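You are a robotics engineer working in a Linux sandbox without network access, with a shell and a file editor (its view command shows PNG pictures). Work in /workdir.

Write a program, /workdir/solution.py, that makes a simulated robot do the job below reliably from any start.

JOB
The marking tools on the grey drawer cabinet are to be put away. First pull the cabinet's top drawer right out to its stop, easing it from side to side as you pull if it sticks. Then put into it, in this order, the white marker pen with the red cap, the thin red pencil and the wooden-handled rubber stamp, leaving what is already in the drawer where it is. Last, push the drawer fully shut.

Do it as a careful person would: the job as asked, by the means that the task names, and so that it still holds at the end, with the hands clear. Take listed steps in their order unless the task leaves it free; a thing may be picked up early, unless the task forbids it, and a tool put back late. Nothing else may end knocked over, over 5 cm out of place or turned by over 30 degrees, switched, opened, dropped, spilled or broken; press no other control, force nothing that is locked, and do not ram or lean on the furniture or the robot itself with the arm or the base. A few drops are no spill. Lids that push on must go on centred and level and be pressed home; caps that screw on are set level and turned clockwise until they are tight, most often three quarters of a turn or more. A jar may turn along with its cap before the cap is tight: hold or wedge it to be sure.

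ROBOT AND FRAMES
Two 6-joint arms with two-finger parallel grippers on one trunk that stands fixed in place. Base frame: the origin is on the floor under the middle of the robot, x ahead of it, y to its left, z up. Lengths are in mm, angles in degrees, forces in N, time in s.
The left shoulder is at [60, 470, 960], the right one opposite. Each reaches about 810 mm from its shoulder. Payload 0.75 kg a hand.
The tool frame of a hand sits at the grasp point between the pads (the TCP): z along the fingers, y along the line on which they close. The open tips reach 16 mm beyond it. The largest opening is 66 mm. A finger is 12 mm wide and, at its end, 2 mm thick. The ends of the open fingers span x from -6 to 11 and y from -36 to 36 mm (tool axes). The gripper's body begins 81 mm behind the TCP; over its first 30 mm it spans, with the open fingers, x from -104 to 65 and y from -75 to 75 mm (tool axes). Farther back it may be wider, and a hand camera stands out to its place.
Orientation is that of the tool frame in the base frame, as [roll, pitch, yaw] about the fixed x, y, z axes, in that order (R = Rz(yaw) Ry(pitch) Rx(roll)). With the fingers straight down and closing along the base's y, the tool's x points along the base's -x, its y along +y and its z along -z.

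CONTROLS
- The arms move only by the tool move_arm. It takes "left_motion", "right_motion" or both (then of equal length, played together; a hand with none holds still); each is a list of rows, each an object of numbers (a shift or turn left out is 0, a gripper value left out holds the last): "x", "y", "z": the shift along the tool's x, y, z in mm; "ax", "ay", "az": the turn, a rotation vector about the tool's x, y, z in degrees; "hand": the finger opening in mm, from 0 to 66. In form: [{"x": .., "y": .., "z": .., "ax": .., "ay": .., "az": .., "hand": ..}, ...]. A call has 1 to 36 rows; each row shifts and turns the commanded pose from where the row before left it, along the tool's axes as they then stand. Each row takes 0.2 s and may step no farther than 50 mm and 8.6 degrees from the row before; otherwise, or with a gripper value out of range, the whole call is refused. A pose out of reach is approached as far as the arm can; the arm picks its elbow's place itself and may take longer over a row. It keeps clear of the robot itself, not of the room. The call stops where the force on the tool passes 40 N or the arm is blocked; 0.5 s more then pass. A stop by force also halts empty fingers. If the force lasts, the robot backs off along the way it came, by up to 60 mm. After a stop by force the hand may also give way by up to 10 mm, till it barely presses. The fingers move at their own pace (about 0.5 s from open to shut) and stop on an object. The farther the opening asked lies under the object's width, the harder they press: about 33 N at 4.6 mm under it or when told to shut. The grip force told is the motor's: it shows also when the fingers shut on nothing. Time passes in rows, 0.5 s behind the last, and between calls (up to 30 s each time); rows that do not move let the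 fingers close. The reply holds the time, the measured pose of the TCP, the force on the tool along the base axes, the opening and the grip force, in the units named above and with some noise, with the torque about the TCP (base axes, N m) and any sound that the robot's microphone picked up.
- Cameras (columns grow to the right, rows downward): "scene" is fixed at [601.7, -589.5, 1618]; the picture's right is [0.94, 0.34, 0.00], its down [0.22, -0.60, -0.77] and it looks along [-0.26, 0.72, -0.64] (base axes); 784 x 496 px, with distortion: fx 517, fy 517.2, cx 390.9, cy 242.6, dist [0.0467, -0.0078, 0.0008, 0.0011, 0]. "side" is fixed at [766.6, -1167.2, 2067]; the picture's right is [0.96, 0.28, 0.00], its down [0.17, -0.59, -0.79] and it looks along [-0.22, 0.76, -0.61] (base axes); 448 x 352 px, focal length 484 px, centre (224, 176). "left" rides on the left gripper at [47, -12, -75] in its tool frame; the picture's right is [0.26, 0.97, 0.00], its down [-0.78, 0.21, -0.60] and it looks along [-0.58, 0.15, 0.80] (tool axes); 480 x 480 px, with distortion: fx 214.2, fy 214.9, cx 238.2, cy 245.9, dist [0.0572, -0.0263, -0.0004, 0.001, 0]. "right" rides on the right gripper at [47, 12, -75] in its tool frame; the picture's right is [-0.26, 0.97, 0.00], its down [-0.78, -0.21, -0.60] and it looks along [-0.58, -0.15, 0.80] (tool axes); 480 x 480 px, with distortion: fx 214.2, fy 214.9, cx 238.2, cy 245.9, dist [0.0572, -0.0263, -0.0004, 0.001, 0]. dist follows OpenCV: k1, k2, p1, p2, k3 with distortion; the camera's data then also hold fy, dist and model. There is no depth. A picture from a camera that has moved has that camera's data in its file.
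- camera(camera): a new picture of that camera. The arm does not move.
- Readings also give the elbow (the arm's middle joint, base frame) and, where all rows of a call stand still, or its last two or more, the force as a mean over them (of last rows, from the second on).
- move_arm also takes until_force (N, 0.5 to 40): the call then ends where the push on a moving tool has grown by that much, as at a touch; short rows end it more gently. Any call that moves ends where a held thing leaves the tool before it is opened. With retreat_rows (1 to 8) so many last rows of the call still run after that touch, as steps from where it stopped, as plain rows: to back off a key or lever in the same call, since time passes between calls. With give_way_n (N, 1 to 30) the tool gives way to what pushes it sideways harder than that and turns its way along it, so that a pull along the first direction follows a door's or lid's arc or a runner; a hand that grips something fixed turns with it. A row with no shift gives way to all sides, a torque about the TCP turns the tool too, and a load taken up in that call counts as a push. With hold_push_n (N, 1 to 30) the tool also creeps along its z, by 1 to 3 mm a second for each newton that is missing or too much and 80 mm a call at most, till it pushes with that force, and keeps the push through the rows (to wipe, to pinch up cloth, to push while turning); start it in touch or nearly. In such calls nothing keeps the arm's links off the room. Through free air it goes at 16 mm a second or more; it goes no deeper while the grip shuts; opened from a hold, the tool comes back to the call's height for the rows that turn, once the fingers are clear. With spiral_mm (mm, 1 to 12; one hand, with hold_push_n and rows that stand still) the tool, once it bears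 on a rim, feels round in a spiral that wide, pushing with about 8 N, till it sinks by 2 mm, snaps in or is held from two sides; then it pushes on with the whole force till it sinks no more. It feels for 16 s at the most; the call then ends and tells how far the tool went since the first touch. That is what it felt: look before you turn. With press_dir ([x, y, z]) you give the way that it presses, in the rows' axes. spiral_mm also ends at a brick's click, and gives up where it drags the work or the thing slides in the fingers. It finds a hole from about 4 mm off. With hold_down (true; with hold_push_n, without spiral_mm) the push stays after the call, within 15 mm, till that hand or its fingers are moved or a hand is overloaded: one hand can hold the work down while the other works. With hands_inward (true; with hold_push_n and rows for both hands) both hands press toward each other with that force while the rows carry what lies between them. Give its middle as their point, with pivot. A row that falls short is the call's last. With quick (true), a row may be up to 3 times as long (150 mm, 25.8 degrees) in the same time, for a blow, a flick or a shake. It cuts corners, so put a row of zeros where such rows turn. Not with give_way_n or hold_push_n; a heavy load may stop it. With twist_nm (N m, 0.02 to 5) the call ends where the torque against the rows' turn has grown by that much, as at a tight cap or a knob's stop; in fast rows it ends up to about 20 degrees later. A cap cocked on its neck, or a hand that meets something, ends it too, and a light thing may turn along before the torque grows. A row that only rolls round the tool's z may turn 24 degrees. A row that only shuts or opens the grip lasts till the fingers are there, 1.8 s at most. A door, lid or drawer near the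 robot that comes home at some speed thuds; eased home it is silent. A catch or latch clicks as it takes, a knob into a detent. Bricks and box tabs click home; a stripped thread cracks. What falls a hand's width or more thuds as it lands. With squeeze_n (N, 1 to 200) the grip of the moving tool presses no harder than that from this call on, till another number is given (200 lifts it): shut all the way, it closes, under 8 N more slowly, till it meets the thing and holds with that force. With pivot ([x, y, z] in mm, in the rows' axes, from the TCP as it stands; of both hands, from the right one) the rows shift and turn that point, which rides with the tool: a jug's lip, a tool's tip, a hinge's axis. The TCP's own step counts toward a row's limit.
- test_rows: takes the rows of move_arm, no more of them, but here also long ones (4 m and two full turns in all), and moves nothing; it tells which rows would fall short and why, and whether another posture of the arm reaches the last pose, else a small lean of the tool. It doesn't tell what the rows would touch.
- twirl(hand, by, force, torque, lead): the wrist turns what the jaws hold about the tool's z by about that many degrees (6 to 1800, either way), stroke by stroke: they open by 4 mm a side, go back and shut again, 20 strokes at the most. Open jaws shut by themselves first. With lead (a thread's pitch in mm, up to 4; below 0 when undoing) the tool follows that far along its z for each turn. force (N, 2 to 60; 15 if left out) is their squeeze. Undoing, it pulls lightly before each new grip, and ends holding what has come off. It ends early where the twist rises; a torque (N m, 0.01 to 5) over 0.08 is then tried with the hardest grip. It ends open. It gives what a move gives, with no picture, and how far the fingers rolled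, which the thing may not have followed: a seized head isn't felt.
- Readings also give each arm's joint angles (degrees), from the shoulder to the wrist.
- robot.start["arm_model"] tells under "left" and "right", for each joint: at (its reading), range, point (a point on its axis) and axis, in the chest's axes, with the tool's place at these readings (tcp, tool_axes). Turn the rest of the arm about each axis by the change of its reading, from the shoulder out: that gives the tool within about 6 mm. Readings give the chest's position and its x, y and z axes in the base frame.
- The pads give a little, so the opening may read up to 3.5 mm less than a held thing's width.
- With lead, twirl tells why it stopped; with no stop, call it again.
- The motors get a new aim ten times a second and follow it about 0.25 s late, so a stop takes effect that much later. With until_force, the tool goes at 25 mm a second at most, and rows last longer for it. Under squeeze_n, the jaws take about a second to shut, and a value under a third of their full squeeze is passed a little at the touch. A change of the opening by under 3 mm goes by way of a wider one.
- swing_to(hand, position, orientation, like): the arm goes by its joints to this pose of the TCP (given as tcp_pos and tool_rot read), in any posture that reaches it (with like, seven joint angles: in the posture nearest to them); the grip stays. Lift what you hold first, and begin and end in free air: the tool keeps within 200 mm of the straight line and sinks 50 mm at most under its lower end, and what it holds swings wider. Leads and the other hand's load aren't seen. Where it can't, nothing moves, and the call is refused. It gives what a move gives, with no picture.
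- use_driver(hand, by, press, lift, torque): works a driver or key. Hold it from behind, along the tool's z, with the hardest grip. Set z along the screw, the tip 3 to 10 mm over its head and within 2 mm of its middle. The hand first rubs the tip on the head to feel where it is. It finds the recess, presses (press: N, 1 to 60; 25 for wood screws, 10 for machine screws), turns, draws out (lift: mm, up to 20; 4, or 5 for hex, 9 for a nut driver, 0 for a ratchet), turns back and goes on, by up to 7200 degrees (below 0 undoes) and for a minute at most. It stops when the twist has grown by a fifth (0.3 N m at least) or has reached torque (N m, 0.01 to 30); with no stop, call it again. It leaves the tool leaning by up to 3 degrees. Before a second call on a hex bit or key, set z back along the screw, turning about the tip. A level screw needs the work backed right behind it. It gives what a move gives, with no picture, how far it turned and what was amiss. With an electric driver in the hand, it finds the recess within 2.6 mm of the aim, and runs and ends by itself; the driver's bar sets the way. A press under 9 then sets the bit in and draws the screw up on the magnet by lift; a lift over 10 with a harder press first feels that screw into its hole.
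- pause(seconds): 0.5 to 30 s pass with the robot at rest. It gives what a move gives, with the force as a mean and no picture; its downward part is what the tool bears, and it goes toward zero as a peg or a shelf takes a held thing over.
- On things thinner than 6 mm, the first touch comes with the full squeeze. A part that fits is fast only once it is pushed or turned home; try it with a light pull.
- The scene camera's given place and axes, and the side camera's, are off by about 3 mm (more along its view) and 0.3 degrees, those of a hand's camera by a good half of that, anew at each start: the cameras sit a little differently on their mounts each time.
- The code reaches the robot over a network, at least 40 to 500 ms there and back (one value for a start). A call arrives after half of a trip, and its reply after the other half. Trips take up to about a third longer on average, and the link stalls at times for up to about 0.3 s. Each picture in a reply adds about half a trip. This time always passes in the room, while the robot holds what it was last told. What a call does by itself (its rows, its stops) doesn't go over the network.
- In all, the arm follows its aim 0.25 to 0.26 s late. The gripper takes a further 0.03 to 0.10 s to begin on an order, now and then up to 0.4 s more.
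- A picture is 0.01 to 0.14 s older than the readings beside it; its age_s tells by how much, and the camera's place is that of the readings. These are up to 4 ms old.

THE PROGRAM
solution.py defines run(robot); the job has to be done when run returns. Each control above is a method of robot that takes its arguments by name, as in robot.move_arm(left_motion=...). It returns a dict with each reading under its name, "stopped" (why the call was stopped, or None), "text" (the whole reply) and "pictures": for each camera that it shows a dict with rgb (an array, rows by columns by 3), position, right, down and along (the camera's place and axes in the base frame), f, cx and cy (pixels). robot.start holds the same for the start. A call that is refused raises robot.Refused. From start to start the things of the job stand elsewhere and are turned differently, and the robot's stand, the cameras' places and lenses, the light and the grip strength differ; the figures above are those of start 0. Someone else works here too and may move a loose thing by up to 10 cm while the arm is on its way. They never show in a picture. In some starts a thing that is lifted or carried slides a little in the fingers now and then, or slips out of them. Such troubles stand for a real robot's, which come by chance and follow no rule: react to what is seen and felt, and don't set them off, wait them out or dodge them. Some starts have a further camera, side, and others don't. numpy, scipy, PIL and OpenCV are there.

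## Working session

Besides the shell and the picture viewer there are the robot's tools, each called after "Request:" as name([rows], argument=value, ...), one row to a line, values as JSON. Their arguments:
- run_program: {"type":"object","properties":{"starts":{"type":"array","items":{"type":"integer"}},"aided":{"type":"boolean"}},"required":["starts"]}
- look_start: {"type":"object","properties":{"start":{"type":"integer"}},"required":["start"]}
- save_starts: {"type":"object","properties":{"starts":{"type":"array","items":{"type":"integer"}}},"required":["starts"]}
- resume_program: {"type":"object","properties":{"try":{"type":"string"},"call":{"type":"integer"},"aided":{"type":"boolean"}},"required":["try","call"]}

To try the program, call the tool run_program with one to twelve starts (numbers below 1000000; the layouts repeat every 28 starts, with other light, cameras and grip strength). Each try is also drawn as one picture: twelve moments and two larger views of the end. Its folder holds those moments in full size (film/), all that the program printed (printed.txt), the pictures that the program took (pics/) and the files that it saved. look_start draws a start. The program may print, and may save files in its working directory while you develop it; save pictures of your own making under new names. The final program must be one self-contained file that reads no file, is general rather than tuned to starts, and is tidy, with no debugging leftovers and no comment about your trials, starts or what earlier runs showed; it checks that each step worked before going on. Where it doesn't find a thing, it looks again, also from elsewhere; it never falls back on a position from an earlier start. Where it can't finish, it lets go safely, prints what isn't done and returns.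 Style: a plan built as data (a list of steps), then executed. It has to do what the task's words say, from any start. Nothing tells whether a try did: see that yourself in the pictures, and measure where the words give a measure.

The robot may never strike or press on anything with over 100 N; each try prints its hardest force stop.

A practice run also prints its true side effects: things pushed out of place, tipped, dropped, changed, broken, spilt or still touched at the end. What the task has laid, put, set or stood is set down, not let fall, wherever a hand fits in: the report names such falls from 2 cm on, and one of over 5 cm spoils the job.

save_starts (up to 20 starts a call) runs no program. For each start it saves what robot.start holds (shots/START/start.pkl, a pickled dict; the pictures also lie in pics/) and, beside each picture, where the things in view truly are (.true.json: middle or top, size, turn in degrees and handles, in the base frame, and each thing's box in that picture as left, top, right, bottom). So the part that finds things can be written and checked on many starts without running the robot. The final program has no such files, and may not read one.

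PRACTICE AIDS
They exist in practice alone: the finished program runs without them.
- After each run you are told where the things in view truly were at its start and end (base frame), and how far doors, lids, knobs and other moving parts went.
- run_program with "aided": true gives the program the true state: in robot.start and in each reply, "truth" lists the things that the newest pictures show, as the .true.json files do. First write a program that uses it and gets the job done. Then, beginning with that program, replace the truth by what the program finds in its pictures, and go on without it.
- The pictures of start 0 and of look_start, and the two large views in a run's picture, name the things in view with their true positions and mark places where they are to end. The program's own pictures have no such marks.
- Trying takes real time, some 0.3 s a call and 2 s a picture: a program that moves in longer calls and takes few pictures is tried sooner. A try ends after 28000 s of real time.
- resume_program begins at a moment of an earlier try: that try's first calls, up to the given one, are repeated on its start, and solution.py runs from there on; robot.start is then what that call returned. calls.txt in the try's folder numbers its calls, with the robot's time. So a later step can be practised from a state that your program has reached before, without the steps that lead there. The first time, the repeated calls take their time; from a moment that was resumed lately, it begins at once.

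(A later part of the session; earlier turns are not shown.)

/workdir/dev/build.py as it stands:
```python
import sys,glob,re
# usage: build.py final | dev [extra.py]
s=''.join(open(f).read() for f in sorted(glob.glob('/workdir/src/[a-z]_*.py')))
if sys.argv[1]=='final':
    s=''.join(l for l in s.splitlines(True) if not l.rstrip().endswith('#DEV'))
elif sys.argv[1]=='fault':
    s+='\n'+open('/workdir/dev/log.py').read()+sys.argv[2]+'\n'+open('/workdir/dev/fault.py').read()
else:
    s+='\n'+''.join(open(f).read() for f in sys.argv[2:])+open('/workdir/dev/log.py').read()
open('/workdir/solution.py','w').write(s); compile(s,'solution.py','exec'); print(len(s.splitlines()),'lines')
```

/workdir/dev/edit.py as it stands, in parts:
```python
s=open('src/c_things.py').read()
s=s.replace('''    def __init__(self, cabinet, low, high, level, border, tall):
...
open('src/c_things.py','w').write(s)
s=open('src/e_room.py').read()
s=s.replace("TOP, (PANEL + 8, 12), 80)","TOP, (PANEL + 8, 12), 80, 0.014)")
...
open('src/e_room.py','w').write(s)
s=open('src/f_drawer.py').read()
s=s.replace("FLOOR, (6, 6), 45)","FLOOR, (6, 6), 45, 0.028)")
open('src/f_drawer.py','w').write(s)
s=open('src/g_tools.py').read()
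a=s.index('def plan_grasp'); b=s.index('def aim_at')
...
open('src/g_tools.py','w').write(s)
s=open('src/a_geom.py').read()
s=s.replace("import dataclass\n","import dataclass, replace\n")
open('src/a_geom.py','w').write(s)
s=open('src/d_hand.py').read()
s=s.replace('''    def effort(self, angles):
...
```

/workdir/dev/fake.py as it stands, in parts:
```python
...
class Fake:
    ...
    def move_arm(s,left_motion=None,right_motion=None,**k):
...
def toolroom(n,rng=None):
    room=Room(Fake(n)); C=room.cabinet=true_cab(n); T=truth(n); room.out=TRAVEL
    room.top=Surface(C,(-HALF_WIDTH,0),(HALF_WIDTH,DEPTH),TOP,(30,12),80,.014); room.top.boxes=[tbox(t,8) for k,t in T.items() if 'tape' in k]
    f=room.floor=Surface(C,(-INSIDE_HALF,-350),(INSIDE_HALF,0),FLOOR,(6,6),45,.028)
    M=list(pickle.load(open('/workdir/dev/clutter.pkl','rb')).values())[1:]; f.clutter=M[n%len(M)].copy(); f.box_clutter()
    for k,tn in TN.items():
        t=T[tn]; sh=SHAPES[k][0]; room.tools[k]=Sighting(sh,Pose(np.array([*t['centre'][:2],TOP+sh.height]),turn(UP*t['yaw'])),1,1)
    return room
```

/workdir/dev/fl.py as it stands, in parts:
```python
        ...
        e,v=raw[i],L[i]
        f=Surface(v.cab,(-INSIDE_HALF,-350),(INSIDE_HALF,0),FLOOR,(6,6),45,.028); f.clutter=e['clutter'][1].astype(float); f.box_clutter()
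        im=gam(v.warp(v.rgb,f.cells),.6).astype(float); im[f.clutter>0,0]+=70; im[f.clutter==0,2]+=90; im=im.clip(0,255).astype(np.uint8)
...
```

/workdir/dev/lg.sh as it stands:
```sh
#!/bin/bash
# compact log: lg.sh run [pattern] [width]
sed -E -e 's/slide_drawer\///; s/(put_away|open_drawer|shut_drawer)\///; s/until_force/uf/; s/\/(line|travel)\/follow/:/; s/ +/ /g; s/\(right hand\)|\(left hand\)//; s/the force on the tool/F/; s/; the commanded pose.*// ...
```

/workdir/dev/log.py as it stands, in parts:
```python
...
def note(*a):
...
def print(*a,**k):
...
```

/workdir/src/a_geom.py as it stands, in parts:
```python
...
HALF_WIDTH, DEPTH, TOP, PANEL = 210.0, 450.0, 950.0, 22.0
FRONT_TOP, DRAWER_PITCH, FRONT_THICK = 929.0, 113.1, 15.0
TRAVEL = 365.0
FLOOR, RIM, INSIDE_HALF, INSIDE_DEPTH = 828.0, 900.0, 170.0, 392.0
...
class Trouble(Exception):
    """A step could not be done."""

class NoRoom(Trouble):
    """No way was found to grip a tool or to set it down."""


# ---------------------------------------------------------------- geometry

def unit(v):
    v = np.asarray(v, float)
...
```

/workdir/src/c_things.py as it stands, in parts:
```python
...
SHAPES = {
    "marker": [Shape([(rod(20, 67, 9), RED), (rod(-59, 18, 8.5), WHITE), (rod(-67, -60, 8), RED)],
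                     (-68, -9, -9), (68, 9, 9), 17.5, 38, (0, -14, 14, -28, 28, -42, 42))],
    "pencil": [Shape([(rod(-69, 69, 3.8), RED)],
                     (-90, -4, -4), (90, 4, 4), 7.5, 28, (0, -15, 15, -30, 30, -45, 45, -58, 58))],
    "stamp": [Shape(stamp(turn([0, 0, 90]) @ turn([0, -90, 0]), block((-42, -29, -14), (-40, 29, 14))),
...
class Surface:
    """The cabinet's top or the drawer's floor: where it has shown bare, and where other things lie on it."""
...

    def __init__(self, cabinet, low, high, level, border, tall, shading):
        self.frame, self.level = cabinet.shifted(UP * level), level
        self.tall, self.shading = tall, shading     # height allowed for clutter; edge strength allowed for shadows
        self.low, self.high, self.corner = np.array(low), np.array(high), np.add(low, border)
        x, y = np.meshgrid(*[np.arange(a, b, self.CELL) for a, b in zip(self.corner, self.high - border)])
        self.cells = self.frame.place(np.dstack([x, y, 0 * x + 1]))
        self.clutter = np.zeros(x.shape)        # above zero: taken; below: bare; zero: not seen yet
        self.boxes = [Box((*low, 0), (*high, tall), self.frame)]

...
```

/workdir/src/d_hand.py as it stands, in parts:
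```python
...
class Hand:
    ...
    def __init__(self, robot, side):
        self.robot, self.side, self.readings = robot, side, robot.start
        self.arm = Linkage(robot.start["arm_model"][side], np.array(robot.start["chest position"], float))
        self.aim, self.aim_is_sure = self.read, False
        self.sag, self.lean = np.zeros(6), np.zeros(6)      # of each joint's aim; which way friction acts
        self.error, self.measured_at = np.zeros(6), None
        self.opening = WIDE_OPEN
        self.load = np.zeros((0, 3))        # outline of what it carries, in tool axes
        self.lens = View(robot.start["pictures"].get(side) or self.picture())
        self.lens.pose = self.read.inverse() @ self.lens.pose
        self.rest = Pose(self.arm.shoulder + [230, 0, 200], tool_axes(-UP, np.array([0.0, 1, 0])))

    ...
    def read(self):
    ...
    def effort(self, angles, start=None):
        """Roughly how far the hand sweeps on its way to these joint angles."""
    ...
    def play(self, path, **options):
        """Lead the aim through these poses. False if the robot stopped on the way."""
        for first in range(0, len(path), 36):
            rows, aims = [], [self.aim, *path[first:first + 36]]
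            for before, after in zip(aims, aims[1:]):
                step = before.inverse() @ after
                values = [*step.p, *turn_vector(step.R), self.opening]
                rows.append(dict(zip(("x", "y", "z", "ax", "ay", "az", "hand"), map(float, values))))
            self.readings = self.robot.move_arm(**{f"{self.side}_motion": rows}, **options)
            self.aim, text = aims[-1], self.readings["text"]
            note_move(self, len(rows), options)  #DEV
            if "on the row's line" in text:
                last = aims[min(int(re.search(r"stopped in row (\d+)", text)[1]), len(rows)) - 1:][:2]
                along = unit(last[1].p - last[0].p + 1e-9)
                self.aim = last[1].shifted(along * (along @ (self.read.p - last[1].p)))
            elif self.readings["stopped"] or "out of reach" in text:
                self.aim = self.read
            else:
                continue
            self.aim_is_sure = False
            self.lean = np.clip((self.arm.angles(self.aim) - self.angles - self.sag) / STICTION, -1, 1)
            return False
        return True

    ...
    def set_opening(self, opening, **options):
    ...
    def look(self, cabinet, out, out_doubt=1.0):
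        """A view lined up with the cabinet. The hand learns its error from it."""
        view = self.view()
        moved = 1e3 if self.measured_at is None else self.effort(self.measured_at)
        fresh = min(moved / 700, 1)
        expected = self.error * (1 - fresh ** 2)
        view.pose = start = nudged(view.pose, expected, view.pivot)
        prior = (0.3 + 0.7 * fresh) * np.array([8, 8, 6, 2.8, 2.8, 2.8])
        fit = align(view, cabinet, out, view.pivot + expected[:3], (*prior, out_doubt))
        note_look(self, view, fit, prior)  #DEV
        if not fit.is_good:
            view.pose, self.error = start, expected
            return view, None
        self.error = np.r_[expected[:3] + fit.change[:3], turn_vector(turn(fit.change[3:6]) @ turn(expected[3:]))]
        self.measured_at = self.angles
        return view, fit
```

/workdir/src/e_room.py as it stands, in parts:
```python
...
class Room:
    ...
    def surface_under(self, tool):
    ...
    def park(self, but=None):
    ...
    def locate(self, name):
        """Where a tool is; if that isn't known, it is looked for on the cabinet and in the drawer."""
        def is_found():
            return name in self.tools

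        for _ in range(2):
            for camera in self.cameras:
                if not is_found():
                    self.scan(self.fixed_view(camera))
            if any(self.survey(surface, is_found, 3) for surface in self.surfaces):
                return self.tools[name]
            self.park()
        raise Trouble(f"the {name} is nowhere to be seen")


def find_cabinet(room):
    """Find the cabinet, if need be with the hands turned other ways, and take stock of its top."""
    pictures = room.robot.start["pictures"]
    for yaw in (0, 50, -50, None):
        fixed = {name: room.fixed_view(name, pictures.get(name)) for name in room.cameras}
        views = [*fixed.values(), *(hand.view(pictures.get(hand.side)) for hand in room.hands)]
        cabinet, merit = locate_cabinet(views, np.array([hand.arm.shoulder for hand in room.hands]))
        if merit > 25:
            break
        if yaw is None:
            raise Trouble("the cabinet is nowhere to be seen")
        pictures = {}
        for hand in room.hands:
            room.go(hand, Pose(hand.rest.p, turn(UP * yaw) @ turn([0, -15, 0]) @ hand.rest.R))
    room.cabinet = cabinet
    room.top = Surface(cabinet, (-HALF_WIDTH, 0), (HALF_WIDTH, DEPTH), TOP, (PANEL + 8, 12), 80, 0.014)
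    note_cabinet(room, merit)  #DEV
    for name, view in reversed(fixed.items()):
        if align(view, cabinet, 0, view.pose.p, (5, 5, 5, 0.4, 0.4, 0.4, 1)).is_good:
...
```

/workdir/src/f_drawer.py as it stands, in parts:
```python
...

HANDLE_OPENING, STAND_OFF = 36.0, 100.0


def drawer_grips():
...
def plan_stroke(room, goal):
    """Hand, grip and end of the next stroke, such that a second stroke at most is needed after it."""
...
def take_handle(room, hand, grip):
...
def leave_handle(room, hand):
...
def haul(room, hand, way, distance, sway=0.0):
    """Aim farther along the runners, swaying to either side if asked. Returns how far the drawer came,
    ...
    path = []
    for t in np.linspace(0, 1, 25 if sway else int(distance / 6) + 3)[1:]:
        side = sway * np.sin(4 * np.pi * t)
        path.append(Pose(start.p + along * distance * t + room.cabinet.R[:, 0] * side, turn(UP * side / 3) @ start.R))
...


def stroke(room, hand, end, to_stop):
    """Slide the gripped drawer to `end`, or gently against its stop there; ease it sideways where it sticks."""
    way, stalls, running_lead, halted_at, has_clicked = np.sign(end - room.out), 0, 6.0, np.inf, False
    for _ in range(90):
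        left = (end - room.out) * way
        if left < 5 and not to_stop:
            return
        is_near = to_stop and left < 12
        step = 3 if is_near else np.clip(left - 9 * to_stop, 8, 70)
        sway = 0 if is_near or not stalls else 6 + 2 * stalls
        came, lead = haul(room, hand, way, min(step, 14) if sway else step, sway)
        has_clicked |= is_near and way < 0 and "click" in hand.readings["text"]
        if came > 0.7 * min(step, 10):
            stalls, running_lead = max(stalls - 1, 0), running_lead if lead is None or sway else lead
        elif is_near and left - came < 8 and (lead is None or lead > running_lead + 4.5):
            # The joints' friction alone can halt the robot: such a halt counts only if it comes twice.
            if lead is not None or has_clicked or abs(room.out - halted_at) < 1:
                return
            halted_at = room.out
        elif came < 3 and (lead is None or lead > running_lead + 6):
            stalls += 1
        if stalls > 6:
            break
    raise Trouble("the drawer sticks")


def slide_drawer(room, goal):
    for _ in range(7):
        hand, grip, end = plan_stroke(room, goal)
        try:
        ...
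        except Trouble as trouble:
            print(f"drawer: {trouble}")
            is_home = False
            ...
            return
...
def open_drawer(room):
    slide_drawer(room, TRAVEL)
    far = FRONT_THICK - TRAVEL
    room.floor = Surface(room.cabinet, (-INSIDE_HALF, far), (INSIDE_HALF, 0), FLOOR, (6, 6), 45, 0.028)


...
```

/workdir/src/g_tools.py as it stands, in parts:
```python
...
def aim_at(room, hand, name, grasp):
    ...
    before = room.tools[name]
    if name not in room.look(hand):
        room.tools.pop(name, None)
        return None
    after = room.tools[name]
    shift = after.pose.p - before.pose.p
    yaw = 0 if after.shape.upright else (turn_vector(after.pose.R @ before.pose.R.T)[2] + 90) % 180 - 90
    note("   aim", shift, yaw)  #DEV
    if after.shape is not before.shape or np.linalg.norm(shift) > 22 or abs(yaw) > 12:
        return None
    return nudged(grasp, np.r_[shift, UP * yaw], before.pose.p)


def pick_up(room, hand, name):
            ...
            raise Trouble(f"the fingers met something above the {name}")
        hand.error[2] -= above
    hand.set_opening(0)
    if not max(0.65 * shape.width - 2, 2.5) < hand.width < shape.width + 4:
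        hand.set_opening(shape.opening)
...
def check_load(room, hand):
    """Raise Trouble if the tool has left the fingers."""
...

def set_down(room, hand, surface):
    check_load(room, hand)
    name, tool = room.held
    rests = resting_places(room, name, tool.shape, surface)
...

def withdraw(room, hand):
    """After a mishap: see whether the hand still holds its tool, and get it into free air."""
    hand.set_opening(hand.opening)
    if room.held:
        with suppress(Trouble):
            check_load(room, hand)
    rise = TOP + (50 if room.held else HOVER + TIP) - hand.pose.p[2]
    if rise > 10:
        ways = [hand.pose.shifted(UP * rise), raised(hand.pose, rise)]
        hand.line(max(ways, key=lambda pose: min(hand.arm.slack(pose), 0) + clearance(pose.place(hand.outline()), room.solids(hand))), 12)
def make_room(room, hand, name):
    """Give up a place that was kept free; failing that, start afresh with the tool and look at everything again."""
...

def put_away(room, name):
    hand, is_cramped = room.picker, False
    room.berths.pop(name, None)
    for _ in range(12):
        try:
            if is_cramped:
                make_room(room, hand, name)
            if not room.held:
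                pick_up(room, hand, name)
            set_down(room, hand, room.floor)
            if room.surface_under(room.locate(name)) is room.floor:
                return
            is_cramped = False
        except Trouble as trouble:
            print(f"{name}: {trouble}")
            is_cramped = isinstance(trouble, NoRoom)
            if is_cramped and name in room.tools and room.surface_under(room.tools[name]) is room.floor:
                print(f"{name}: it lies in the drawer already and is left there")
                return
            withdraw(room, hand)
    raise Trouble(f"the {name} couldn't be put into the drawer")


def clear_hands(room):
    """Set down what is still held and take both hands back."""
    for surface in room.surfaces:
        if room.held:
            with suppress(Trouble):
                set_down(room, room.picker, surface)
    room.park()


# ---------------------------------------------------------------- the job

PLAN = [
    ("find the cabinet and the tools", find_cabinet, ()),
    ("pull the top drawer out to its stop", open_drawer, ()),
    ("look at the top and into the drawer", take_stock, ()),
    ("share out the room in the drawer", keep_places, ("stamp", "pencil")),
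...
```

```bash
cd /workdir; cp -r src dev/src_bak3; cat > dev/sub.py <<'E'
def sub(f,a,b):
    f='/workdir/src/'+f; s=open(f).read(); assert s.count(a)==1,(f,a,s.count(a)); open(f,'w').write(s.replace(a,b))
def between(f,a,b,new):
    f='/workdir/src/'+f; s=open(f).read(); i=s.index(a); j=s.index(b,i) if b else len(s); open(f,'w').write(s[:i]+new+s[j:])
E
python - <<'E'
exec(open('dev/sub.py').read())
# the error that was measured, and where
sub('d_hand.py',"""        self.error, self.measured_at = np.zeros(6), None
""","""        self.error = np.zeros(6)                            # shift and turn from the read pose to the true one
        self.measured = (self.error, self.angles + 90)      # the last error measured, and the joint angles then
""")
sub('d_hand.py',"""        moved = 1e3 if self.measured_at is None else self.effort(self.measured_at)
        fresh = min(moved / 700, 1)
        expected = self.error * (1 - fresh ** 2)
""","""        error, angles = self.measured
        fresh = min(self.effort(angles) / 700, 1)
        expected = error * (1 - fresh ** 2)
""")
sub('d_hand.py',"        self.measured_at = self.angles\n","        self.measured = (self.error, self.angles)\n")
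sub('g_tools.py',"        hand.error[2] -= above\n","        hand.error[2] -= above\n        hand.measured = (hand.error, hand.angles)\n")
sub('d_hand.py',"""            self.readings = self.robot.move_arm(**{f"{self.side}_motion": rows}, **options)
""","""            try:
                self.readings = self.robot.move_arm(**{f"{self.side}_motion": rows}, **options)
            except self.robot.Refused as refusal:
                raise Trouble(f"a move of the {self.side} arm was refused: {refusal}") from refusal
""")
# surfaces: whole extent for sightings, a part of it mapped
sub('c_things.py',"""    def __init__(self, cabinet, low, high, level, border, tall, shading):""","""    def __init__(self, cabinet, level, low, high, borders, tall, shading):""")
sub('c_things.py',"np.add(low, border)","np.add(low, borders[0])")
sub('c_things.py',"self.high - border)","self.high - borders[1])")
sub('e_room.py',"Surface(cabinet, (-HALF_WIDTH, 0), (HALF_WIDTH, DEPTH), TOP, (PANEL + 8, 12), 80, 0.014)",
 "Surface(cabinet, TOP, (-HALF_WIDTH, 0), (HALF_WIDTH, DEPTH), [(PANEL + 8, 12)] * 2, 80, 0.014)")
sub('f_drawer.py',"""    far = FRONT_THICK - TRAVEL
    room.floor = Surface(room.cabinet, (-INSIDE_HALF, far), (INSIDE_HALF, 0), FLOOR, (6, 6), 45, 0.028)
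""","""    near, far = FRONT_THICK - TRAVEL, FRONT_THICK + INSIDE_DEPTH - TRAVEL
    borders = [(6, 6), (6, 6 + far)]
    room.floor = Surface(room.cabinet, FLOOR, (-INSIDE_HALF, near), (INSIDE_HALF, far), borders, 45, 0.028)
""")
between('f_drawer.py','def stroke(','def slide_drawer','''def stroke(room, hand, end, to_stop):
    """Slide the gripped drawer to `end`, or gently against its stop there; ease it sideways where it sticks."""
    way, stalls, running_lead, halted_at = np.sign(end - room.out), 0, 6.0, np.inf
    for _ in range(120):
        left = (end - room.out) * way
        if left < 5 and not to_stop:
            return
        is_near = to_stop and left < 12
        sway = 0 if is_near or not stalls else SWAYS[stalls - 1]
        step = 3 if is_near else np.clip(left - 9 * to_stop, 8, 15 if sway else 70)
        came, lead = haul(room, hand, way, step, sway)
        if way < 0 and left - came < 15 and "click" in hand.readings["text"]:
            haul(room, hand, way, 1)
            return
        if came > 0.7 * min(step, 10):
            stalls, running_lead = max(stalls - 1, 0), running_lead if lead is None or sway else lead
        elif is_near and left - came < 8 and (lead is None or lead > running_lead + 4.5):
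            # The joints' friction alone can halt the robot: such a halt counts only if it comes twice.
            if lead is not None or abs(room.out - halted_at) < 1:
                return
            halted_at = room.out
        elif came < 3 and (lead is None or lead > running_lead + 6):
            stalls += 1
        if stalls > len(SWAYS):
            break
    raise Trouble("the drawer sticks")


''')
sub('f_drawer.py',"HANDLE_OPENING, STAND_OFF = 36.0, 100.0\n","HANDLE_OPENING, STAND_OFF = 36.0, 100.0\nSWAYS = (5, -7, 9, -4, 11, -8)      # how far the aim swings sideways, try by try, where the drawer sticks\n")
sub('f_drawer.py',"25 if sway else","37 if sway else")
sub('f_drawer.py',"np.sin(4 * np.pi * t)","np.sin(6 * np.pi * t)")
sub('a_geom.py','''class NoRoom(Trouble):
    """No way was found to grip a tool or to set it down."""
''','''class NoRoom(Trouble):
    """No way was found to grip a tool or to set it down."""


class Lost(Trouble):
    """A tool showed in none of the views."""
''')
sub('e_room.py','raise Trouble(f"the {name} is nowhere','raise Lost(f"the {name} is nowhere')
sub('g_tools.py',"""    if name not in room.look(hand):
        room.tools.pop(name, None)


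def withdraw""","""    if name not in room.look(hand):
        room.tools.pop(name, None)
    try:
        return room.surface_under(room.locate(name))
    except Lost:
        print(f"{name}: it was felt to come to rest, but doesn't show there")
        room.tools[name] = tool
        return surface


def withdraw""")
sub('g_tools.py',"""def set_down(room, hand, surface):
""",'''def set_down(room, hand, surface):
    """Rest the held tool on a surface. Returns the surface that it lies on afterwards."""
''')
between('g_tools.py','def withdraw','    rise = TOP','''def withdraw(room, hand):
    """After a mishap: see whether the hand still holds its tool, and get it into free air."""
    hand.set_opening(hand.opening)
    if room.held:
        try:
            check_load(room, hand)
        except Trouble as trouble:
            print(trouble)
''')
between('g_tools.py','def put_away','# ---------------------------------------------------------------- the job','''def put_away(room, name):
    hand, is_cramped = room.picker, False
    room.berths.pop(name, None)
    for _ in range(12):
        try:
            if is_cramped:
                make_room(room, hand, name)
            if not room.held:
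                pick_up(room, hand, name)
            if set_down(room, hand, room.floor) is room.floor:
                return
            is_cramped = False
        except Lost:
            raise
        except Trouble as trouble:
            print(trouble)
            is_cramped = isinstance(trouble, NoRoom)
            if is_cramped and name in room.tools and room.surface_under(room.tools[name]) is room.floor:
                print(f"the {name} lies in the drawer already and is left there")
                return
            withdraw(room, hand)
    raise Trouble(f"the {name} couldn't be put into the drawer")


def clear_hands(room):
    """Set down what is still held and take both hands back."""
    for surface in room.surfaces * 2:
        if room.held:
            try:
                set_down(room, room.picker, surface)
            except Trouble:
                withdraw(room, room.picker)
    if room.held:
        print(f"the {room.held[0]} is still held: no safe place was found for it")
    room.park()


''')
sub('g_tools.py','print(f"{name}: it was felt to come to rest, but doesn\'t show there")','print(f"the {name} was felt to come to rest, but doesn\'t show there")')
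sub('f_drawer.py','print(f"drawer: {trouble}")','print(trouble)')
E
sed -i 's/Surface(C,(-HALF_WIDTH,0),(HALF_WIDTH,DEPTH),TOP,(30,12)/Surface(C,TOP,(-HALF_WIDTH,0),(HALF_WIDTH,DEPTH),[(30,12)]*2/; s/Surface(C,(-INSIDE_HALF,-350),(INSIDE_HALF,0),FLOOR,(6,6)/Surface(C,FLOOR,(-INSIDE_HALF,-350),(INSIDE_HALF,42),[(6,6),(6,48)]/' dev/fake.py
sed -i 's/Surface(v.cab,(-INSIDE_HALF,-350),(INSIDE_HALF,0),FLOOR,(6,6)/Surface(v.cab,FLOOR,(-INSIDE_HALF,-350),(INSIDE_HALF,42),[(6,6),(6,48)]/' dev/fl.py
grep -n measured_at src/*.py
cat > dev/x3.py <<'E'

def _stick(room):
    hand,grip,end=plan_stroke(room,TRAVEL); take_handle(room,hand,grip)
    try: stroke(room,hand,TRAVEL+60,False)
    except Trouble as t: print(t)
    leave_handle(room,hand); room.out=TRAVEL
    hand,grip,end=plan_stroke(room,0); take_handle(room,hand,grip)
    for s in (5,-7,9,-4,11): haul(room,hand,-1,15,s)
    leave_handle(room,hand)
PLAN=[PLAN[0],('stick',_stick,()),PLAN[-1]]
E
python dev/build.py dev dev/x3.py
```

```text
1814 lines
```

Request:
run_program(starts=[0], aided=true)

```text
start 0: the program ran to its end; ended at 227 s after 72 calls; force stops 9, the hardest at 51 N; side effects: none; picture: runs/019_start0/film.png
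truly, at the start (base frame, mm): top decal cabinet drawer middle [500.0, 317.0, 855.0], slid to 0.0 (shut 0.0, open 365.0); marker pen middle [541.0, 318.0, 959.0], turned 25.0 degrees; pencil middle [465.0, 440.0, 954.0], turned 13.0 degrees; rubber stamp middle [331.0, 412.0, 988.0], turned 37.0 degrees; tape dispenser middle [602.0, 500.0, 986.0], turned -90.0 degrees; second decal cabinet drawer middle [500.0, 317.0, 742.0], slid to 0.0 (shut 0.0, open 365.0)
truly, at the end (base frame, mm): top decal cabinet drawer middle [500.0, 317.0, 855.0], slid to -0.0 (shut 0.0, open 365.0); marker pen middle [541.0, 318.0, 959.0], turned 25.0 degrees; pencil middle [465.0, 440.0, 954.0], turned 13.0 degrees; rubber stamp middle [331.0, 412.0, 988.0], turned 37.0 degrees; measuring jug middle [310.0, -760.0, 952.0], turned -130.0 degrees; tape dispenser middle [602.0, 500.0, 986.0], turned -90.0 degrees; kettle switch middle [416.0, -792.0, 918.0], turned to 0.0 degrees (shut 0.0, open 14.0); kettle middle [515.0, -803.0, 994.0], turned -110.0 degrees
truly, parts that move: top decal cabinet drawer slides from 0 (shut) to 365 (open) mm: 0 at the start, 0 to 365 on the way, -0 at the end; second decal cabinet drawer slides from 0 (shut) to 365 (open) mm: 0 at the start, 0 to 0 on the way, 0 at the end; third decal cabinet drawer slides from 0 (shut) to 365 (open) mm: 0 at the start, 0 to 0 on the way, 0 at the end; fourth decal cabinet drawer slides from 0 (shut) to 365 (open) mm: 0 at the start, 0 to 0 on the way, 0 at the end; kettle switch turns from 0 (shut) to 14 (open) degrees: 0 at the start, 0 to 0 on the way, 0 at the end
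done: find the cabinet and the tools
the drawer sticks
done: stick
done: push the drawer shut
```

```bash
cd /workdir; r=$(ls runs | tail -1); dev/lg.sh $r 'haul|>>>' 250 | sed -E 's/_stick\/|stroke\/haul//g; s/\[[^]]*\] lag/lag/' | cut -c1-170
```

```text
>>> done: find the cabinet and the tools
 56.2 r  n13 lag [2.1 -0.8 21.7] F [14.6 19.6 -5.6] w 8.8 dr 66.0 out 66.6 3.46
 59.5 r  n13 lag [3. -2.5 19.8] F [13.6 17.2 -6.7] w 8.8 dr 134.0 out 134.9 5.05
 62.8 r  n13 lag [3.8 -4.7 18.5] F [12.2 14.5 -7.1] w 8.8 dr 201.8 out 202.7 6.95
 66.1 r  n13 lag [4.4 -5.4 17.1] F [12.6 12.4 -7.9] w 8.6 dr 271.0 out 272.0 7.12
 69.4 r  n13 lag [5. -6.3 15.3] F [8.5 9.1 -8.6] w 8.6 dr 340.0 out 341.1 7.28
 71.8 r  n13 lag [5.8 -51.2 13.6] F [1.8 2.2 -0.1] w 8.8 dr 365.0 stopped in row 9 : F passed its limit at 49 N  out 366.2 0.65
 73.4 r  n11 lag [6.1 -58. 12.6] F [11.8 25.5 -3.3] w 8.8 dr 365.0 stopped in row 5 : F passed its limit at 51 N  out 367.0 0.64
 78.5 r  n36 lag [4.8 -14.8 13.4] F [-0.2 2.9 -0.4] w 8.8 dr 365.0 stopped in row 22 : F passed its limit at 40 N  out 367.2 0.64
 82.3 r  n36 lag [5.3 -14.3 13.5] F [1.3 3.8 -0.1] w 8.8 dr 365.0 stopped in row 16 : F passed its limit at 40 N  out 367.9 0.65
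 85.0 r  n36 lag [5.7 -14.2 13.4] F [1.9 3.4 0.4] w 8.8 dr 365.0 stopped in row 11 : F passed its limit at 40 N  out 368.7 0.66
 91.2 r  n36 lag [5.4 -14.7 13.2] F [-0.2 3.7 0.2] w 8.8 dr 365.0 stopped in row 28 : F passed its limit at 40 N  out 369.0 0.66
 93.8 r  n36 lag [5.6 -14.2 13.3] F [-0.6 4.8 -1.] w 8.8 dr 365.0 stopped in row 10 : F passed its limit at 40 N  out 369.8 0.69
 97.6 r  n36 lag [5.5 -14.4 13.6] F [-0.1 3.1 -0.9] w 8.8 dr 365.0 stopped in row 16 : F passed its limit at 40 N  out 370.4 0.72
>>> the drawer sticks
 134.8 r run/haul n36 lag [2.8 4.4 10.6] F [-6.3 0.2 -2.] w 8.1 dr 352.3 out 357.51 3.07
 142.7 r run/haul n36 lag [2.6 0.7 11.4] F [11. 0.5 -3.8] w 8.1 dr 334.2 out 338.81 -0.78
 150.5 r run/haul n36 lag [3. 5.7 11.5] F [-11.8 -5.4 2.2] w 7.9 dr 324.0 out 328.01 4.09
 158.4 r run/haul n36 lag [2.6 3.4 11.5] F [3.7 -2.8 -0.4] w 7.9 dr 307.1 out 310.71 1.67
 166.3 r run/haul n36 lag [2.8 6.5 11.9] F [-13.9 -6.4 3.8] w 7.9 dr 296.2 out 298.81 4.65
>>> done: stick
 197.1 r  n13 lag [3.3 6.6 12.5] F [-12.7 -13.3 6.] w 7.0 dr 230.5 out 231.43 4.83
 200.4 r  n13 lag [2.9 6.8 14.] F [-15.4 -15.1 6.] w 7.0 dr 160.9 out 161.63 4.71
 203.6 r  n13 lag [2.5 5.8 15.1] F [-16.2 -18.6 7.2] w 7.0 dr 89.8 out 90.63 3.59
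 206.9 r  n13 lag [2.1 5.3 16.4] F [-17.1 -23.8 7.3] w 7.0 dr 20.0 out 20.13 3.16
 208.2 r  n3 lag [2.2 5.8 18.3] F [-15.4 -21.9 6.8] w 7.0 dr 9.1 out 9.53 3.72
 209.3 r  n2 lag [2.1 4.5 18.7] F [-14.8 -21.1 6.6] w 7.0 dr 5.1 out 5.23 2.43
 210.4 r  n2 lag [1.9 4.9 18.7] F [-13.5 -20.7 6.2] w 7.0 dr 2.3 out 2.63 2.84
 211.5 r  n2 lag [1.7 5.5 19.2] F [-16.5 -25.4 7.4] w 7.0 dr 0.1 heard: click out 0.23 3.44
 212.6 r  n2 lag [1.6 6.1 18.8] F [1.6 -0.8 -0.1] w 7.0 dr -0.0 stopped in row 2 : F passed its limit at 40 N  out -0.17 -2.07
>>> done: push the drawer shut
```

```bash
cd /workdir; cat > dev/x4.py <<'E'

_lc=locate_cabinet; _cnt=[0]
def locate_cabinet(v,s):
    _cnt[0]+=1
    r=_lc(v,s); note('cab try',r[0] and r[0].p,r[1])
    return (None,0.) if _cnt[0]<3 else r
_fs=find_shape
def find_shape(view,evidence,shape,surface):
    return [] if shape is SHAPES['pencil'][0] else _fs(view,evidence,shape,surface)
E
python dev/build.py dev dev/x4.py
```

```text
1813 lines
```

Request:
run_program(starts=[17,9], aided=true)

```text
start 17: the program ran to its end; ended at 383 s after 123 calls; force stops 0; side effects: none; picture: runs/020_start17/film.png
truly, at the start (base frame, mm): top decal cabinet drawer middle [341.0, 861.0, 855.0], slid to 0.0 (shut 0.0, open 365.0); marker pen middle [373.0, 882.0, 959.0], turned 146.0 degrees; pencil middle [124.0, 932.0, 954.0], turned -158.0 degrees; rubber stamp middle [272.0, 793.0, 988.0], turned -105.0 degrees
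truly, at the end (base frame, mm): top decal cabinet drawer middle [599.0, 603.0, 855.0], slid to 365.0 (shut 0.0, open 365.0); marker pen middle [519.0, 640.0, 837.0], turned -119.0 degrees; top decal cabinet drawer inside top [540.0, 663.0, 828.0], turned 45.0 degrees; pencil middle [124.0, 932.0, 954.0], turned -158.0 degrees; rubber stamp middle [272.0, 793.0, 988.0], turned -105.0 degrees; large rubber squeegee middle [538.0, 556.0, 831.0], turned -25.0 degrees
truly, parts that move: top decal cabinet drawer slides from 0 (shut) to 365 (open) mm: 0 at the start, 0 to 365 on the way, 365 at the end; second decal cabinet drawer slides from 0 (shut) to 365 (open) mm: 0 at the start, 0 to 0 on the way, 0 at the end; third decal cabinet drawer slides from 0 (shut) to 365 (open) mm: 0 at the start, 0 to 0 on the way, 0 at the end; fourth decal cabinet drawer slides from 0 (shut) to 365 (open) mm: 0 at the start, 0 to 0 on the way, 0 at the end
done: find the cabinet and the tools
done: pull the top drawer out to its stop
done: look at the top and into the drawer
done: share out the room in the drawer
done: put the marker pen into the drawer
stopped: the pencil is nowhere to be seen
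not done: put the pencil into the drawer; put the rubber stamp into the drawer; push the drawer shut

start 9: the program ran to its end; ended at 446 s after 130 calls; force stops 0; side effects: none; picture: runs/020_start9/film.png
truly, at the start (base frame, mm): top decal cabinet drawer middle [600.0, 317.0, 855.0], slid to 0.0 (shut 0.0, open 365.0); marker pen middle [551.0, 283.0, 959.0], turned 90.0 degrees; pencil middle [444.0, 331.0, 954.0], turned 38.0 degrees; rubber stamp middle [443.0, 232.0, 988.0], turned -34.0 degrees
truly, at the end (base frame, mm): top decal cabinet drawer middle [600.0, -48.0, 855.0], slid to 365.0 (shut 0.0, open 365.0); marker pen middle [513.0, 74.0, 837.0], turned 163.0 degrees; top decal cabinet drawer inside top [600.0, 37.0, 828.0], turned 0.0 degrees; pencil middle [444.0, 331.0, 954.0], turned 38.0 degrees; rubber stamp middle [443.0, 232.0, 988.0], turned -34.0 degrees; measuring jug middle [410.0, -760.0, 952.0], turned -130.0 degrees; wad of backing paper middle [121.0, -722.0, 898.0], turned -90.0 degrees
truly, parts that move: top decal cabinet drawer slides from 0 (shut) to 365 (open) mm: 0 at the start, 0 to 365 on the way, 365 at the end; second decal cabinet drawer slides from 0 (shut) to 365 (open) mm: 0 at the start, 0 to 0 on the way, 0 at the end; third decal cabinet drawer slides from 0 (shut) to 365 (open) mm: 0 at the start, 0 to 0 on the way, 0 at the end; fourth decal cabinet drawer slides from 0 (shut) to 365 (open) mm: 0 at the start, 0 to 0 on the way, 0 at the end
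done: find the cabinet and the tools
done: pull the top drawer out to its stop
done: look at the top and into the drawer
done: share out the room in the drawer
done: put the marker pen into the drawer
stopped: the pencil is nowhere to be seen
not done: put the pencil into the drawer; put the rubber stamp into the drawer; push the drawer shut
```

```bash
cd /workdir; grep -h 'cab try' runs/020_start*/log.txt; dev/br.sh 020_start17 020_start9 2>/dev/null | cut -c1-200 | grep -v '^$'; python dev/build.py fault "FAULT_SEED=5; NO_SIDE=False; FAULT_KINDS={n:['lift','carry','carry','carry','moved'] for n in SHAPES}"
```

```text
cab try [432.2 768.7   0. ] 516.38
cab try [432.3 768.7   0. ] 404.32
cab try [432.3 768.7   0. ] 375.78
cab try [600.9 184.5   0. ] 124.18
cab try [600.8 181.7   0. ] 192.18
cab try [600.8 181.6   0. ] 196.86
== 020_start17
 |135.2s L4
 stroke l 70.65 w7.8 stroke l 365.0 w15.9 |220.2s L10
 |235.9s L12
stamp [-0.2 0. -1.] gap 36.0 slack 18.2 awk 0.83 59.99 |235.9s L12
marker [-0.1 0.2 -1.] gap 15.52 slack 21.18 awk 4.22 54.77 T1.5 w15.4 place [-34. -154. 837.] T-2.6 |279.8s L17
383.1 >>> stopped: the pencil is nowhere to be seen |383.1s L29
== 020_start9
 |144.2s L4
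 stroke l 35.32 w11.9 stroke r 365.0 w9.5 |249.3s L10
 |272.0s L12
stamp [0.5 0.4 -0.8] gap 32.74 slack 24.2 awk 3.33 56.87 |272.0s L12
marker [-0. -0.5 -0.9] gap 2.84 slack 20.35 awk 5.0 37.65 T1.5 w15.6 place [-84. -104. 837.] T-3.3 |328.5s L17
445.8 >>> stopped: the pencil is nowhere to be seen |445.8s L29
1839 lines
```

Request:
run_program(starts=[9,17,6,11,25], aided=true)

```text
start 9: the program ran to its end; ended at 495 s after 223 calls; force stops 0; side effects: none; picture: runs/021_start9/film.png
truly, at the start (base frame, mm): top decal cabinet drawer middle [600.0, 317.0, 855.0], slid to 0.0 (shut 0.0, open 365.0); marker pen middle [551.0, 283.0, 959.0], turned 90.0 degrees; pencil middle [444.0, 331.0, 954.0], turned 38.0 degrees; rubber stamp middle [443.0, 232.0, 988.0], turned -34.0 degrees
truly, at the end (base frame, mm): top decal cabinet drawer middle [600.0, 317.0, 855.0], slid to 0.0 (shut 0.0, open 365.0); marker pen middle [595.0, 453.0, 838.0], turned 164.0 degrees; rubber stamp middle [480.0, 390.0, 867.0], turned -91.0 degrees; measuring jug middle [410.0, -760.0, 952.0], turned -130.0 degrees; wad of backing paper middle [121.0, -722.0, 898.0], turned -90.0 degrees; large rubber squeegee middle [524.0, 328.0, 831.0], turned -70.0 degrees
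truly, parts that move: top decal cabinet drawer slides from 0 (shut) to 365 (open) mm: 0 at the start, 0 to 365 on the way, 0 at the end; second decal cabinet drawer slides from 0 (shut) to 365 (open) mm: 0 at the start, 0 to 0 on the way, 0 at the end; third decal cabinet drawer slides from 0 (shut) to 365 (open) mm: 0 at the start, 0 to 0 on the way, 0 at the end; fourth decal cabinet drawer slides from 0 (shut) to 365 (open) mm: 0 at the start, 0 to 0 on the way, 0 at the end
done: find the cabinet and the tools
done: pull the top drawer out to its stop
done: look at the top and into the drawer
done: share out the room in the drawer
the left arm was stopped on its way
the marker slipped from the fingers
done: put the marker pen into the drawer
the left arm was stopped on its way
the pencil slipped from the fingers
done: put the pencil into the drawer
done: put the rubber stamp into the drawer
done: push the drawer shut

start 17: the program ran to its end; ended at 395 s after 207 calls; force stops 0; side effects: none; picture: runs/021_start17/film.png
truly, at the start (base frame, mm): top decal cabinet drawer middle [341.0, 861.0, 855.0], slid to 0.0 (shut 0.0, open 365.0); marker pen middle [373.0, 882.0, 959.0], turned 146.0 degrees; pencil middle [124.0, 932.0, 954.0], turned -158.0 degrees; rubber stamp middle [272.0, 793.0, 988.0], turned -105.0 degrees
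truly, at the end (base frame, mm): top decal cabinet drawer middle [341.0, 861.0, 855.0], slid to 0.1 (shut 0.0, open 365.0); marker pen middle [218.0, 949.0, 837.0], turned 106.0 degrees; pencil middle [275.0, 966.0, 832.0], turned 91.0 degrees; rubber stamp middle [331.0, 879.0, 867.0], turned 137.0 degrees
truly, parts that move: top decal cabinet drawer slides from 0 (shut) to 365 (open) mm: 0 at the start, 0 to 365 on the way, 0.1 at the end; second decal cabinet drawer slides from 0 (shut) to 365 (open) mm: 0 at the start, 0 to 0 on the way, 0 at the end; third decal cabinet drawer slides from 0 (shut) to 365 (open) mm: 0 at the start, 0 to 0 on the way, 0 at the end; fourth decal cabinet drawer slides from 0 (shut) to 365 (open) mm: 0 at the start, 0 to 0 on the way, 0 at the end
done: find the cabinet and the tools
done: pull the top drawer out to its stop
done: look at the top and into the drawer
done: share out the room in the drawer
the left arm was stopped on its way
the marker slipped from the fingers
done: put the marker pen into the drawer
the left arm was stopped on its way
the pencil slipped from the fingers
done: put the pencil into the drawer
the stamp isn't where it was
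done: put the rubber stamp into the drawer
done: push the drawer shut

start 6: the program ran to its end; ended at 352 s after 177 calls; force stops 0; side effects: none; picture: runs/021_start6/film.png
truly, at the start (base frame, mm): top decal cabinet drawer middle [550.0, 317.0, 855.0], slid to 0.0 (shut 0.0, open 365.0); marker pen middle [467.0, 408.0, 959.0], turned -71.0 degrees; pencil middle [543.0, 387.0, 954.0], turned -104.0 degrees; rubber stamp middle [417.0, 266.0, 988.0], turned -84.0 degrees
truly, at the end (base frame, mm): top decal cabinet drawer middle [550.0, 317.0, 855.0], slid to 0.6 (shut 0.0, open 365.0); marker pen middle [552.0, 467.0, 838.0], turned 134.0 degrees; pencil middle [518.0, 423.0, 832.0], turned 134.0 degrees; rubber stamp middle [467.0, 416.0, 867.0], turned 136.0 degrees; measuring jug middle [360.0, -760.0, 952.0], turned -130.0 degrees; large rubber squeegee middle [474.0, 327.0, 831.0], turned -70.0 degrees; tape dispenser middle [644.0, 500.0, 986.0], turned -90.0 degrees; wad of backing paper middle [71.0, -722.0, 898.0], turned -90.0 degrees; kettle lid middle [575.0, -777.0, 1095.0], turned to -0.0 degrees (shut 0.0, open 82.0); kettle switch middle [466.0, -792.0, 918.0], turned to 0.0 degrees (shut 0.0, open 14.0)
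truly, parts that move: top decal cabinet drawer slides from 0 (shut) to 365 (open) mm: 0 at the start, 0 to 365 on the way, 0.6 at the end; second decal cabinet drawer slides from 0 (shut) to 365 (open) mm: 0 at the start, 0 to 0 on the way, 0 at the end; third decal cabinet drawer slides from 0 (shut) to 365 (open) mm: 0 at the start, 0 to 0 on the way, 0 at the end; fourth decal cabinet drawer slides from 0 (shut) to 365 (open) mm: 0 at the start, 0 to 0 on the way, 0 at the end; kettle lid turns from 0 (shut) to 82 (open) degrees: -0 at the start, -0 to -0 on the way, -0 at the end; kettle switch turns from 0 (shut) to 14 (open) degrees: 0 at the start, 0 to 0 on the way, 0 at the end
done: find the cabinet and the tools
done: pull the top drawer out to its stop
done: look at the top and into the drawer
done: share out the room in the drawer
the left arm was stopped on its way
the marker slipped from the fingers
done: put the marker pen into the drawer
the left arm was stopped on its way
the pencil slipped from the fingers
done: put the pencil into the drawer
done: put the rubber stamp into the drawer
done: push the drawer shut

start 11: the program ran to its end; ended at 329 s after 155 calls; force stops 1, the hardest at 40 N; side effects: none; picture: runs/021_start11/film.png
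truly, at the start (base frame, mm): top decal cabinet drawer middle [550.0, 317.0, 855.0], slid to 0.0 (shut 0.0, open 365.0); marker pen middle [590.0, 265.0, 959.0], turned -60.0 degrees; pencil middle [499.0, 353.0, 954.0], turned 74.0 degrees; rubber stamp middle [408.0, 257.0, 988.0], turned -154.0 degrees; second decal cabinet drawer middle [550.0, 317.0, 742.0], slid to 0.0 (shut 0.0, open 365.0)
truly, at the end (base frame, mm): top decal cabinet drawer middle [550.0, 317.0, 855.0], slid to -0.0 (shut 0.0, open 365.0); marker pen middle [553.0, 429.0, 837.0], turned -43.0 degrees; pencil middle [505.0, 404.0, 832.0], turned 136.0 degrees; rubber stamp middle [444.0, 407.0, 867.0], turned 136.0 degrees; measuring jug middle [360.0, -760.0, 952.0], turned -130.0 degrees; large rubber squeegee middle [474.0, 328.0, 831.0], turned -70.0 degrees; kettle lid middle [575.0, -777.0, 1095.0], turned to -0.0 degrees (shut 0.0, open 82.0)
truly, parts that move: top decal cabinet drawer slides from 0 (shut) to 365 (open) mm: 0 at the start, 0 to 365 on the way, -0 at the end; second decal cabinet drawer slides from 0 (shut) to 365 (open) mm: 0 at the start, 0 to 0 on the way, 0 at the end; third decal cabinet drawer slides from 0 (shut) to 365 (open) mm: 0 at the start, 0 to 0 on the way, 0 at the end; fourth decal cabinet drawer slides from 0 (shut) to 365 (open) mm: 0 at the start, 0 to 0 on the way, 0 at the end; kettle lid turns from 0 (shut) to 82 (open) degrees: -0 at the start, -0 to -0 on the way, -0 at the end
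done: find the cabinet and the tools
done: pull the top drawer out to its stop
done: look at the top and into the drawer
done: share out the room in the drawer
the marker isn't where it was
done: put the marker pen into the drawer
the pencil slipped from the fingers
done: put the pencil into the drawer
done: put the rubber stamp into the drawer
done: push the drawer shut

start 25: the program ran to its end; ended at 394 s after 174 calls; force stops 1, the hardest at 40 N; side effects: none; picture: runs/021_start25/film.png
truly, at the start (base frame, mm): top decal cabinet drawer middle [500.0, 317.0, 855.0], slid to 0.0 (shut 0.0, open 365.0); marker pen middle [556.0, 299.0, 959.0], turned 84.0 degrees; pencil middle [391.0, 542.0, 954.0], turned -136.0 degrees; rubber stamp middle [312.0, 221.0, 988.0], turned 127.0 degrees; measuring jug middle [310.0, -760.0, 952.0], turned -130.0 degrees; kettle lid middle [525.0, -777.0, 1095.0], turned to -0.0 degrees (shut 0.0, open 82.0); kettle middle [515.0, -803.0, 994.0], turned -110.0 degrees
truly, at the end (base frame, mm): top decal cabinet drawer middle [500.0, 317.0, 855.0], slid to -0.0 (shut 0.0, open 365.0); marker pen middle [513.0, 420.0, 837.0], turned 106.0 degrees; pencil middle [414.0, 462.0, 832.0], turned -46.0 degrees; rubber stamp middle [396.0, 577.0, 867.0], turned 9.0 degrees; measuring jug middle [310.0, -760.0, 952.0], turned -130.0 degrees; large rubber squeegee middle [424.0, 328.0, 831.0], turned -70.0 degrees; tape dispenser middle [630.0, 529.0, 986.0], turned -90.0 degrees; kettle switch middle [416.0, -792.0, 918.0], turned to 0.0 degrees (shut 0.0, open 14.0); wad of backing paper middle [21.0, -722.0, 898.0], turned -90.0 degrees
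truly, parts that move: top decal cabinet drawer slides from 0 (shut) to 365 (open) mm: 0 at the start, 0 to 365 on the way, -0 at the end; kettle lid turns from 0 (shut) to 82 (open) degrees: -0 at the start, -0 to -0 on the way, -0 at the end; second decal cabinet drawer slides from 0 (shut) to 365 (open) mm: 0 at the start, 0 to 0 on the way, 0 at the end; third decal cabinet drawer slides from 0 (shut) to 365 (open) mm: 0 at the start, 0 to 0 on the way, 0 at the end; fourth decal cabinet drawer slides from 0 (shut) to 365 (open) mm: 0 at the start, 0 to 0 on the way, 0 at the end; kettle switch turns from 0 (shut) to 14 (open) degrees: 0 at the start, 0 to 0 on the way, 0 at the end
done: find the cabinet and the tools
done: pull the top drawer out to its stop
done: look at the top and into the drawer
done: share out the room in the drawer
the left arm was stopped on its way
the marker slipped from the fingers
done: put the marker pen into the drawer
the pencil slipped from the fingers
done: put the pencil into the drawer
the left arm was stopped on its way
the stamp slipped from the fingers
no way to grip the stamp and set it down
the stamp lies in the drawer already and is left there
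done: put the rubber stamp into the drawer
done: push the drawer shut
```

```bash
cd /workdir; dev/br.sh 021_start9 021_start25 2>/dev/null | cut -c1-220 | grep -v '^$'; dev/lg.sh 021_start9 'found pencil' 120 | tail -6; dev/lg.sh 021_start6 . 250 | awk '/done: put the rubber/,0' | grep -E 'haul|leave_handle' | tail -7 | sed -E 's/stroke\/haul//; s/\[[^]]*\] lag/lag/' | cut -c1-130
```

```text
== 021_start9
0 >>> FAULTS {'marker': [('carry', 0.43)], 'pencil': [('carry', 0.06)], 'stamp': [('lift', 0.38)]} |0s L0
 stroke l 35.32 w11.6 stroke r 365.0 w9.9 |117.7s L6
 |140.5s L8
stamp [0.5 0.4 -0.8] gap 36.0 slack 23.71 awk 3.33 57.21pencil [-0.4 -0.3 -0.9] gap 17.18 slack 7.9 awk 5.21 45.11 |140.5s L8
marker [-0. -0.6 -0.8] gap 16.95 slack 24.64 awk 4.67 38.06 T2. w19.0 place [-14. -64. 837.]
180.9 >>> SLIP marker carry [-36.8 68. 1012.9]
191.3 >>> the left arm was stopped on its way
192.6 >>> the marker slipped from the fingersmarker [0.1 -0.6 -0.8] gap 11.13 slack 25.41 awk 7.22 20.47 T1.7 w15.3 place [-4. -94. 837.] T1. |241.4s L15
pencil [0.5 0.4 -0.8] gap 4.52 slack 36.52 awk 6.81 18.09 T-2.9 w6.1 place [6. -234. 832.]
267.0 >>> SLIP pencil carry [-185.9 116. 1038.9]
280.0 >>> the left arm was stopped on its way
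281.2 >>> the pencil slipped from the fingerspencil [-0.4 -0.3 -0.9] gap 20.19 slack 12.19 awk 6.14 32.81 T3.9 w6.1 place [-74. -114. 832.] T0.7 |361.2s L26
stamp [0.3 0.4 -0.9] gap 36.0 slack 14.26 awk 2.5 51.98 w26.2
378.5 >>> SLIP stamp lift [-161.5 45.8 1020.6] place [-124. -154. 890.] T18.7 |408.1s L31
 stroke r 47.1 w10.2 stroke l 0.0 w11.6 |489.4s L37
== 021_start25
0 >>> FAULTS {'marker': [('carry', 0.07)], 'pencil': [('lift', 0.6)], 'stamp': [('carry', 0.1)]} |0s L0
 stroke r 365.0 w7.0 |91.4s L3
 |119.4s L5
stamp [-0. 0.2 -1.] gap 33.51 slack 14.78 awk 0.83 59.41pencil [0. 0. -1.] gap 25.68 slack 17.99 awk 0.0 56.24 |119.4s L5
marker [-0. -0.3 -0.9] gap 33.95 slack 13.23 awk 1.33 54.21 T0.5 w15.4 place [-4. -114. 837.]
165.4 >>> SLIP marker carry [58.3 116.5 1003.3]
170.2 >>> the left arm was stopped on its way
171.6 >>> the marker slipped from the fingersmarker [-0. -0.5 -0.9] gap 24.53 slack 12.23 awk 2.0 56.23 T0.3 w15.4 place [6. -134. 837.] T1.7 |223.3s L12
pencil [0. 0. -1.] gap 22.57 slack 16.99 awk 0.0 56.61 T3.3 w5.8
243.4 >>> SLIP pencil lift [-115.5 349. 992.2]
248.4 >>> the pencil slipped from the fingerspencil [0. 0. -1.] gap 26.81 slack 17.34 awk 0.0 58.45 T1.7 w5.8 place [-84. -94. 832.] T1.1 |295.5s L19
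stamp [-0.1 0.1 -1.] gap 36.0 slack 14.74 awk 0.83 60.38 w24.8 place [-114. -134. 890.]
318.7 >>> SLIP stamp carry [-152.8 18.2 1047.2]
323.9 >>> the left arm was stopped on its way
325.2 >>> the stamp slipped from the fingers
325.2 >>> no way to grip the stamp and set it down
325.2 >>> the stamp lies in the drawer already and is left there |325.2s L21
 stroke r 0.0 w7.2 <376.0 slide_drawer heard: click stopped in row 2 (right hand): F 40 N> |383.9s L24
 found pencil 0 [-64.5 -128.2 832.] q 0.63 s 0.1 vs truth [-17.4 -6.6]
 found pencil 0 [-87.3 -118.4 832.] q 0.97 s 0.51 vs truth [5.8 2.5]
 found pencil 0 [-82.3 -123.2 832.] q 0.97 s 0.51 vs truth [-1.2 2.4]
 found pencil 0 [-48. -155.5 832.] q 0.24 s 1.0 vs truth [-48.3 1.]
 found pencil 0 [-83.5 -118.3 832.] q 0.97 s 1.0 vs truth [3.1 -0.4]
 found pencil 0 [-84.4 -119.4 832.] q 0.71 s 1.0 vs truth [2.9 1.1]
 336.3 r  n2 lag [2.7 1.7 19.7] F [-11. -17.9 6.6] w 11.6 dr 1.8 out -0.12 1.07
 337.4 r  n2 lag [2.5 2.6 19.8] F [-14.7 -27.3 11.1] w 11.6 dr -0.0 heard: click out -2.22 1.97
 338.4 r  n2 lag [1.5 2.8 20.] F [-12.9 -24.6 8.2] w 10.8 dr -0.0 out -3.02 2.17
 339.4 r leave_handle n2 lag [2.4 0.5 19.8] F [-2.9 -5.1 2.3] w 10.8 dr -0.0
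 340.7 r leave_handle/set_opening n2 lag [2.4 0.5 19.8] F [-1.6 -2.8 2.] w 35.6 dr -0.0
 342.3 r leave_handle: n5 lag [3. 0.9 42.1] F [12.8 18.4 -11.] w 35.6 dr 0.6 miss [-1.1 2.2 13.3]
 343.8 r leave_handle: n4 lag [2.7 0.3 36.6] F [12.5 15.2 -9.1] w 35.6 dr 0.6 miss [-0.3 0.7 0.7]
```

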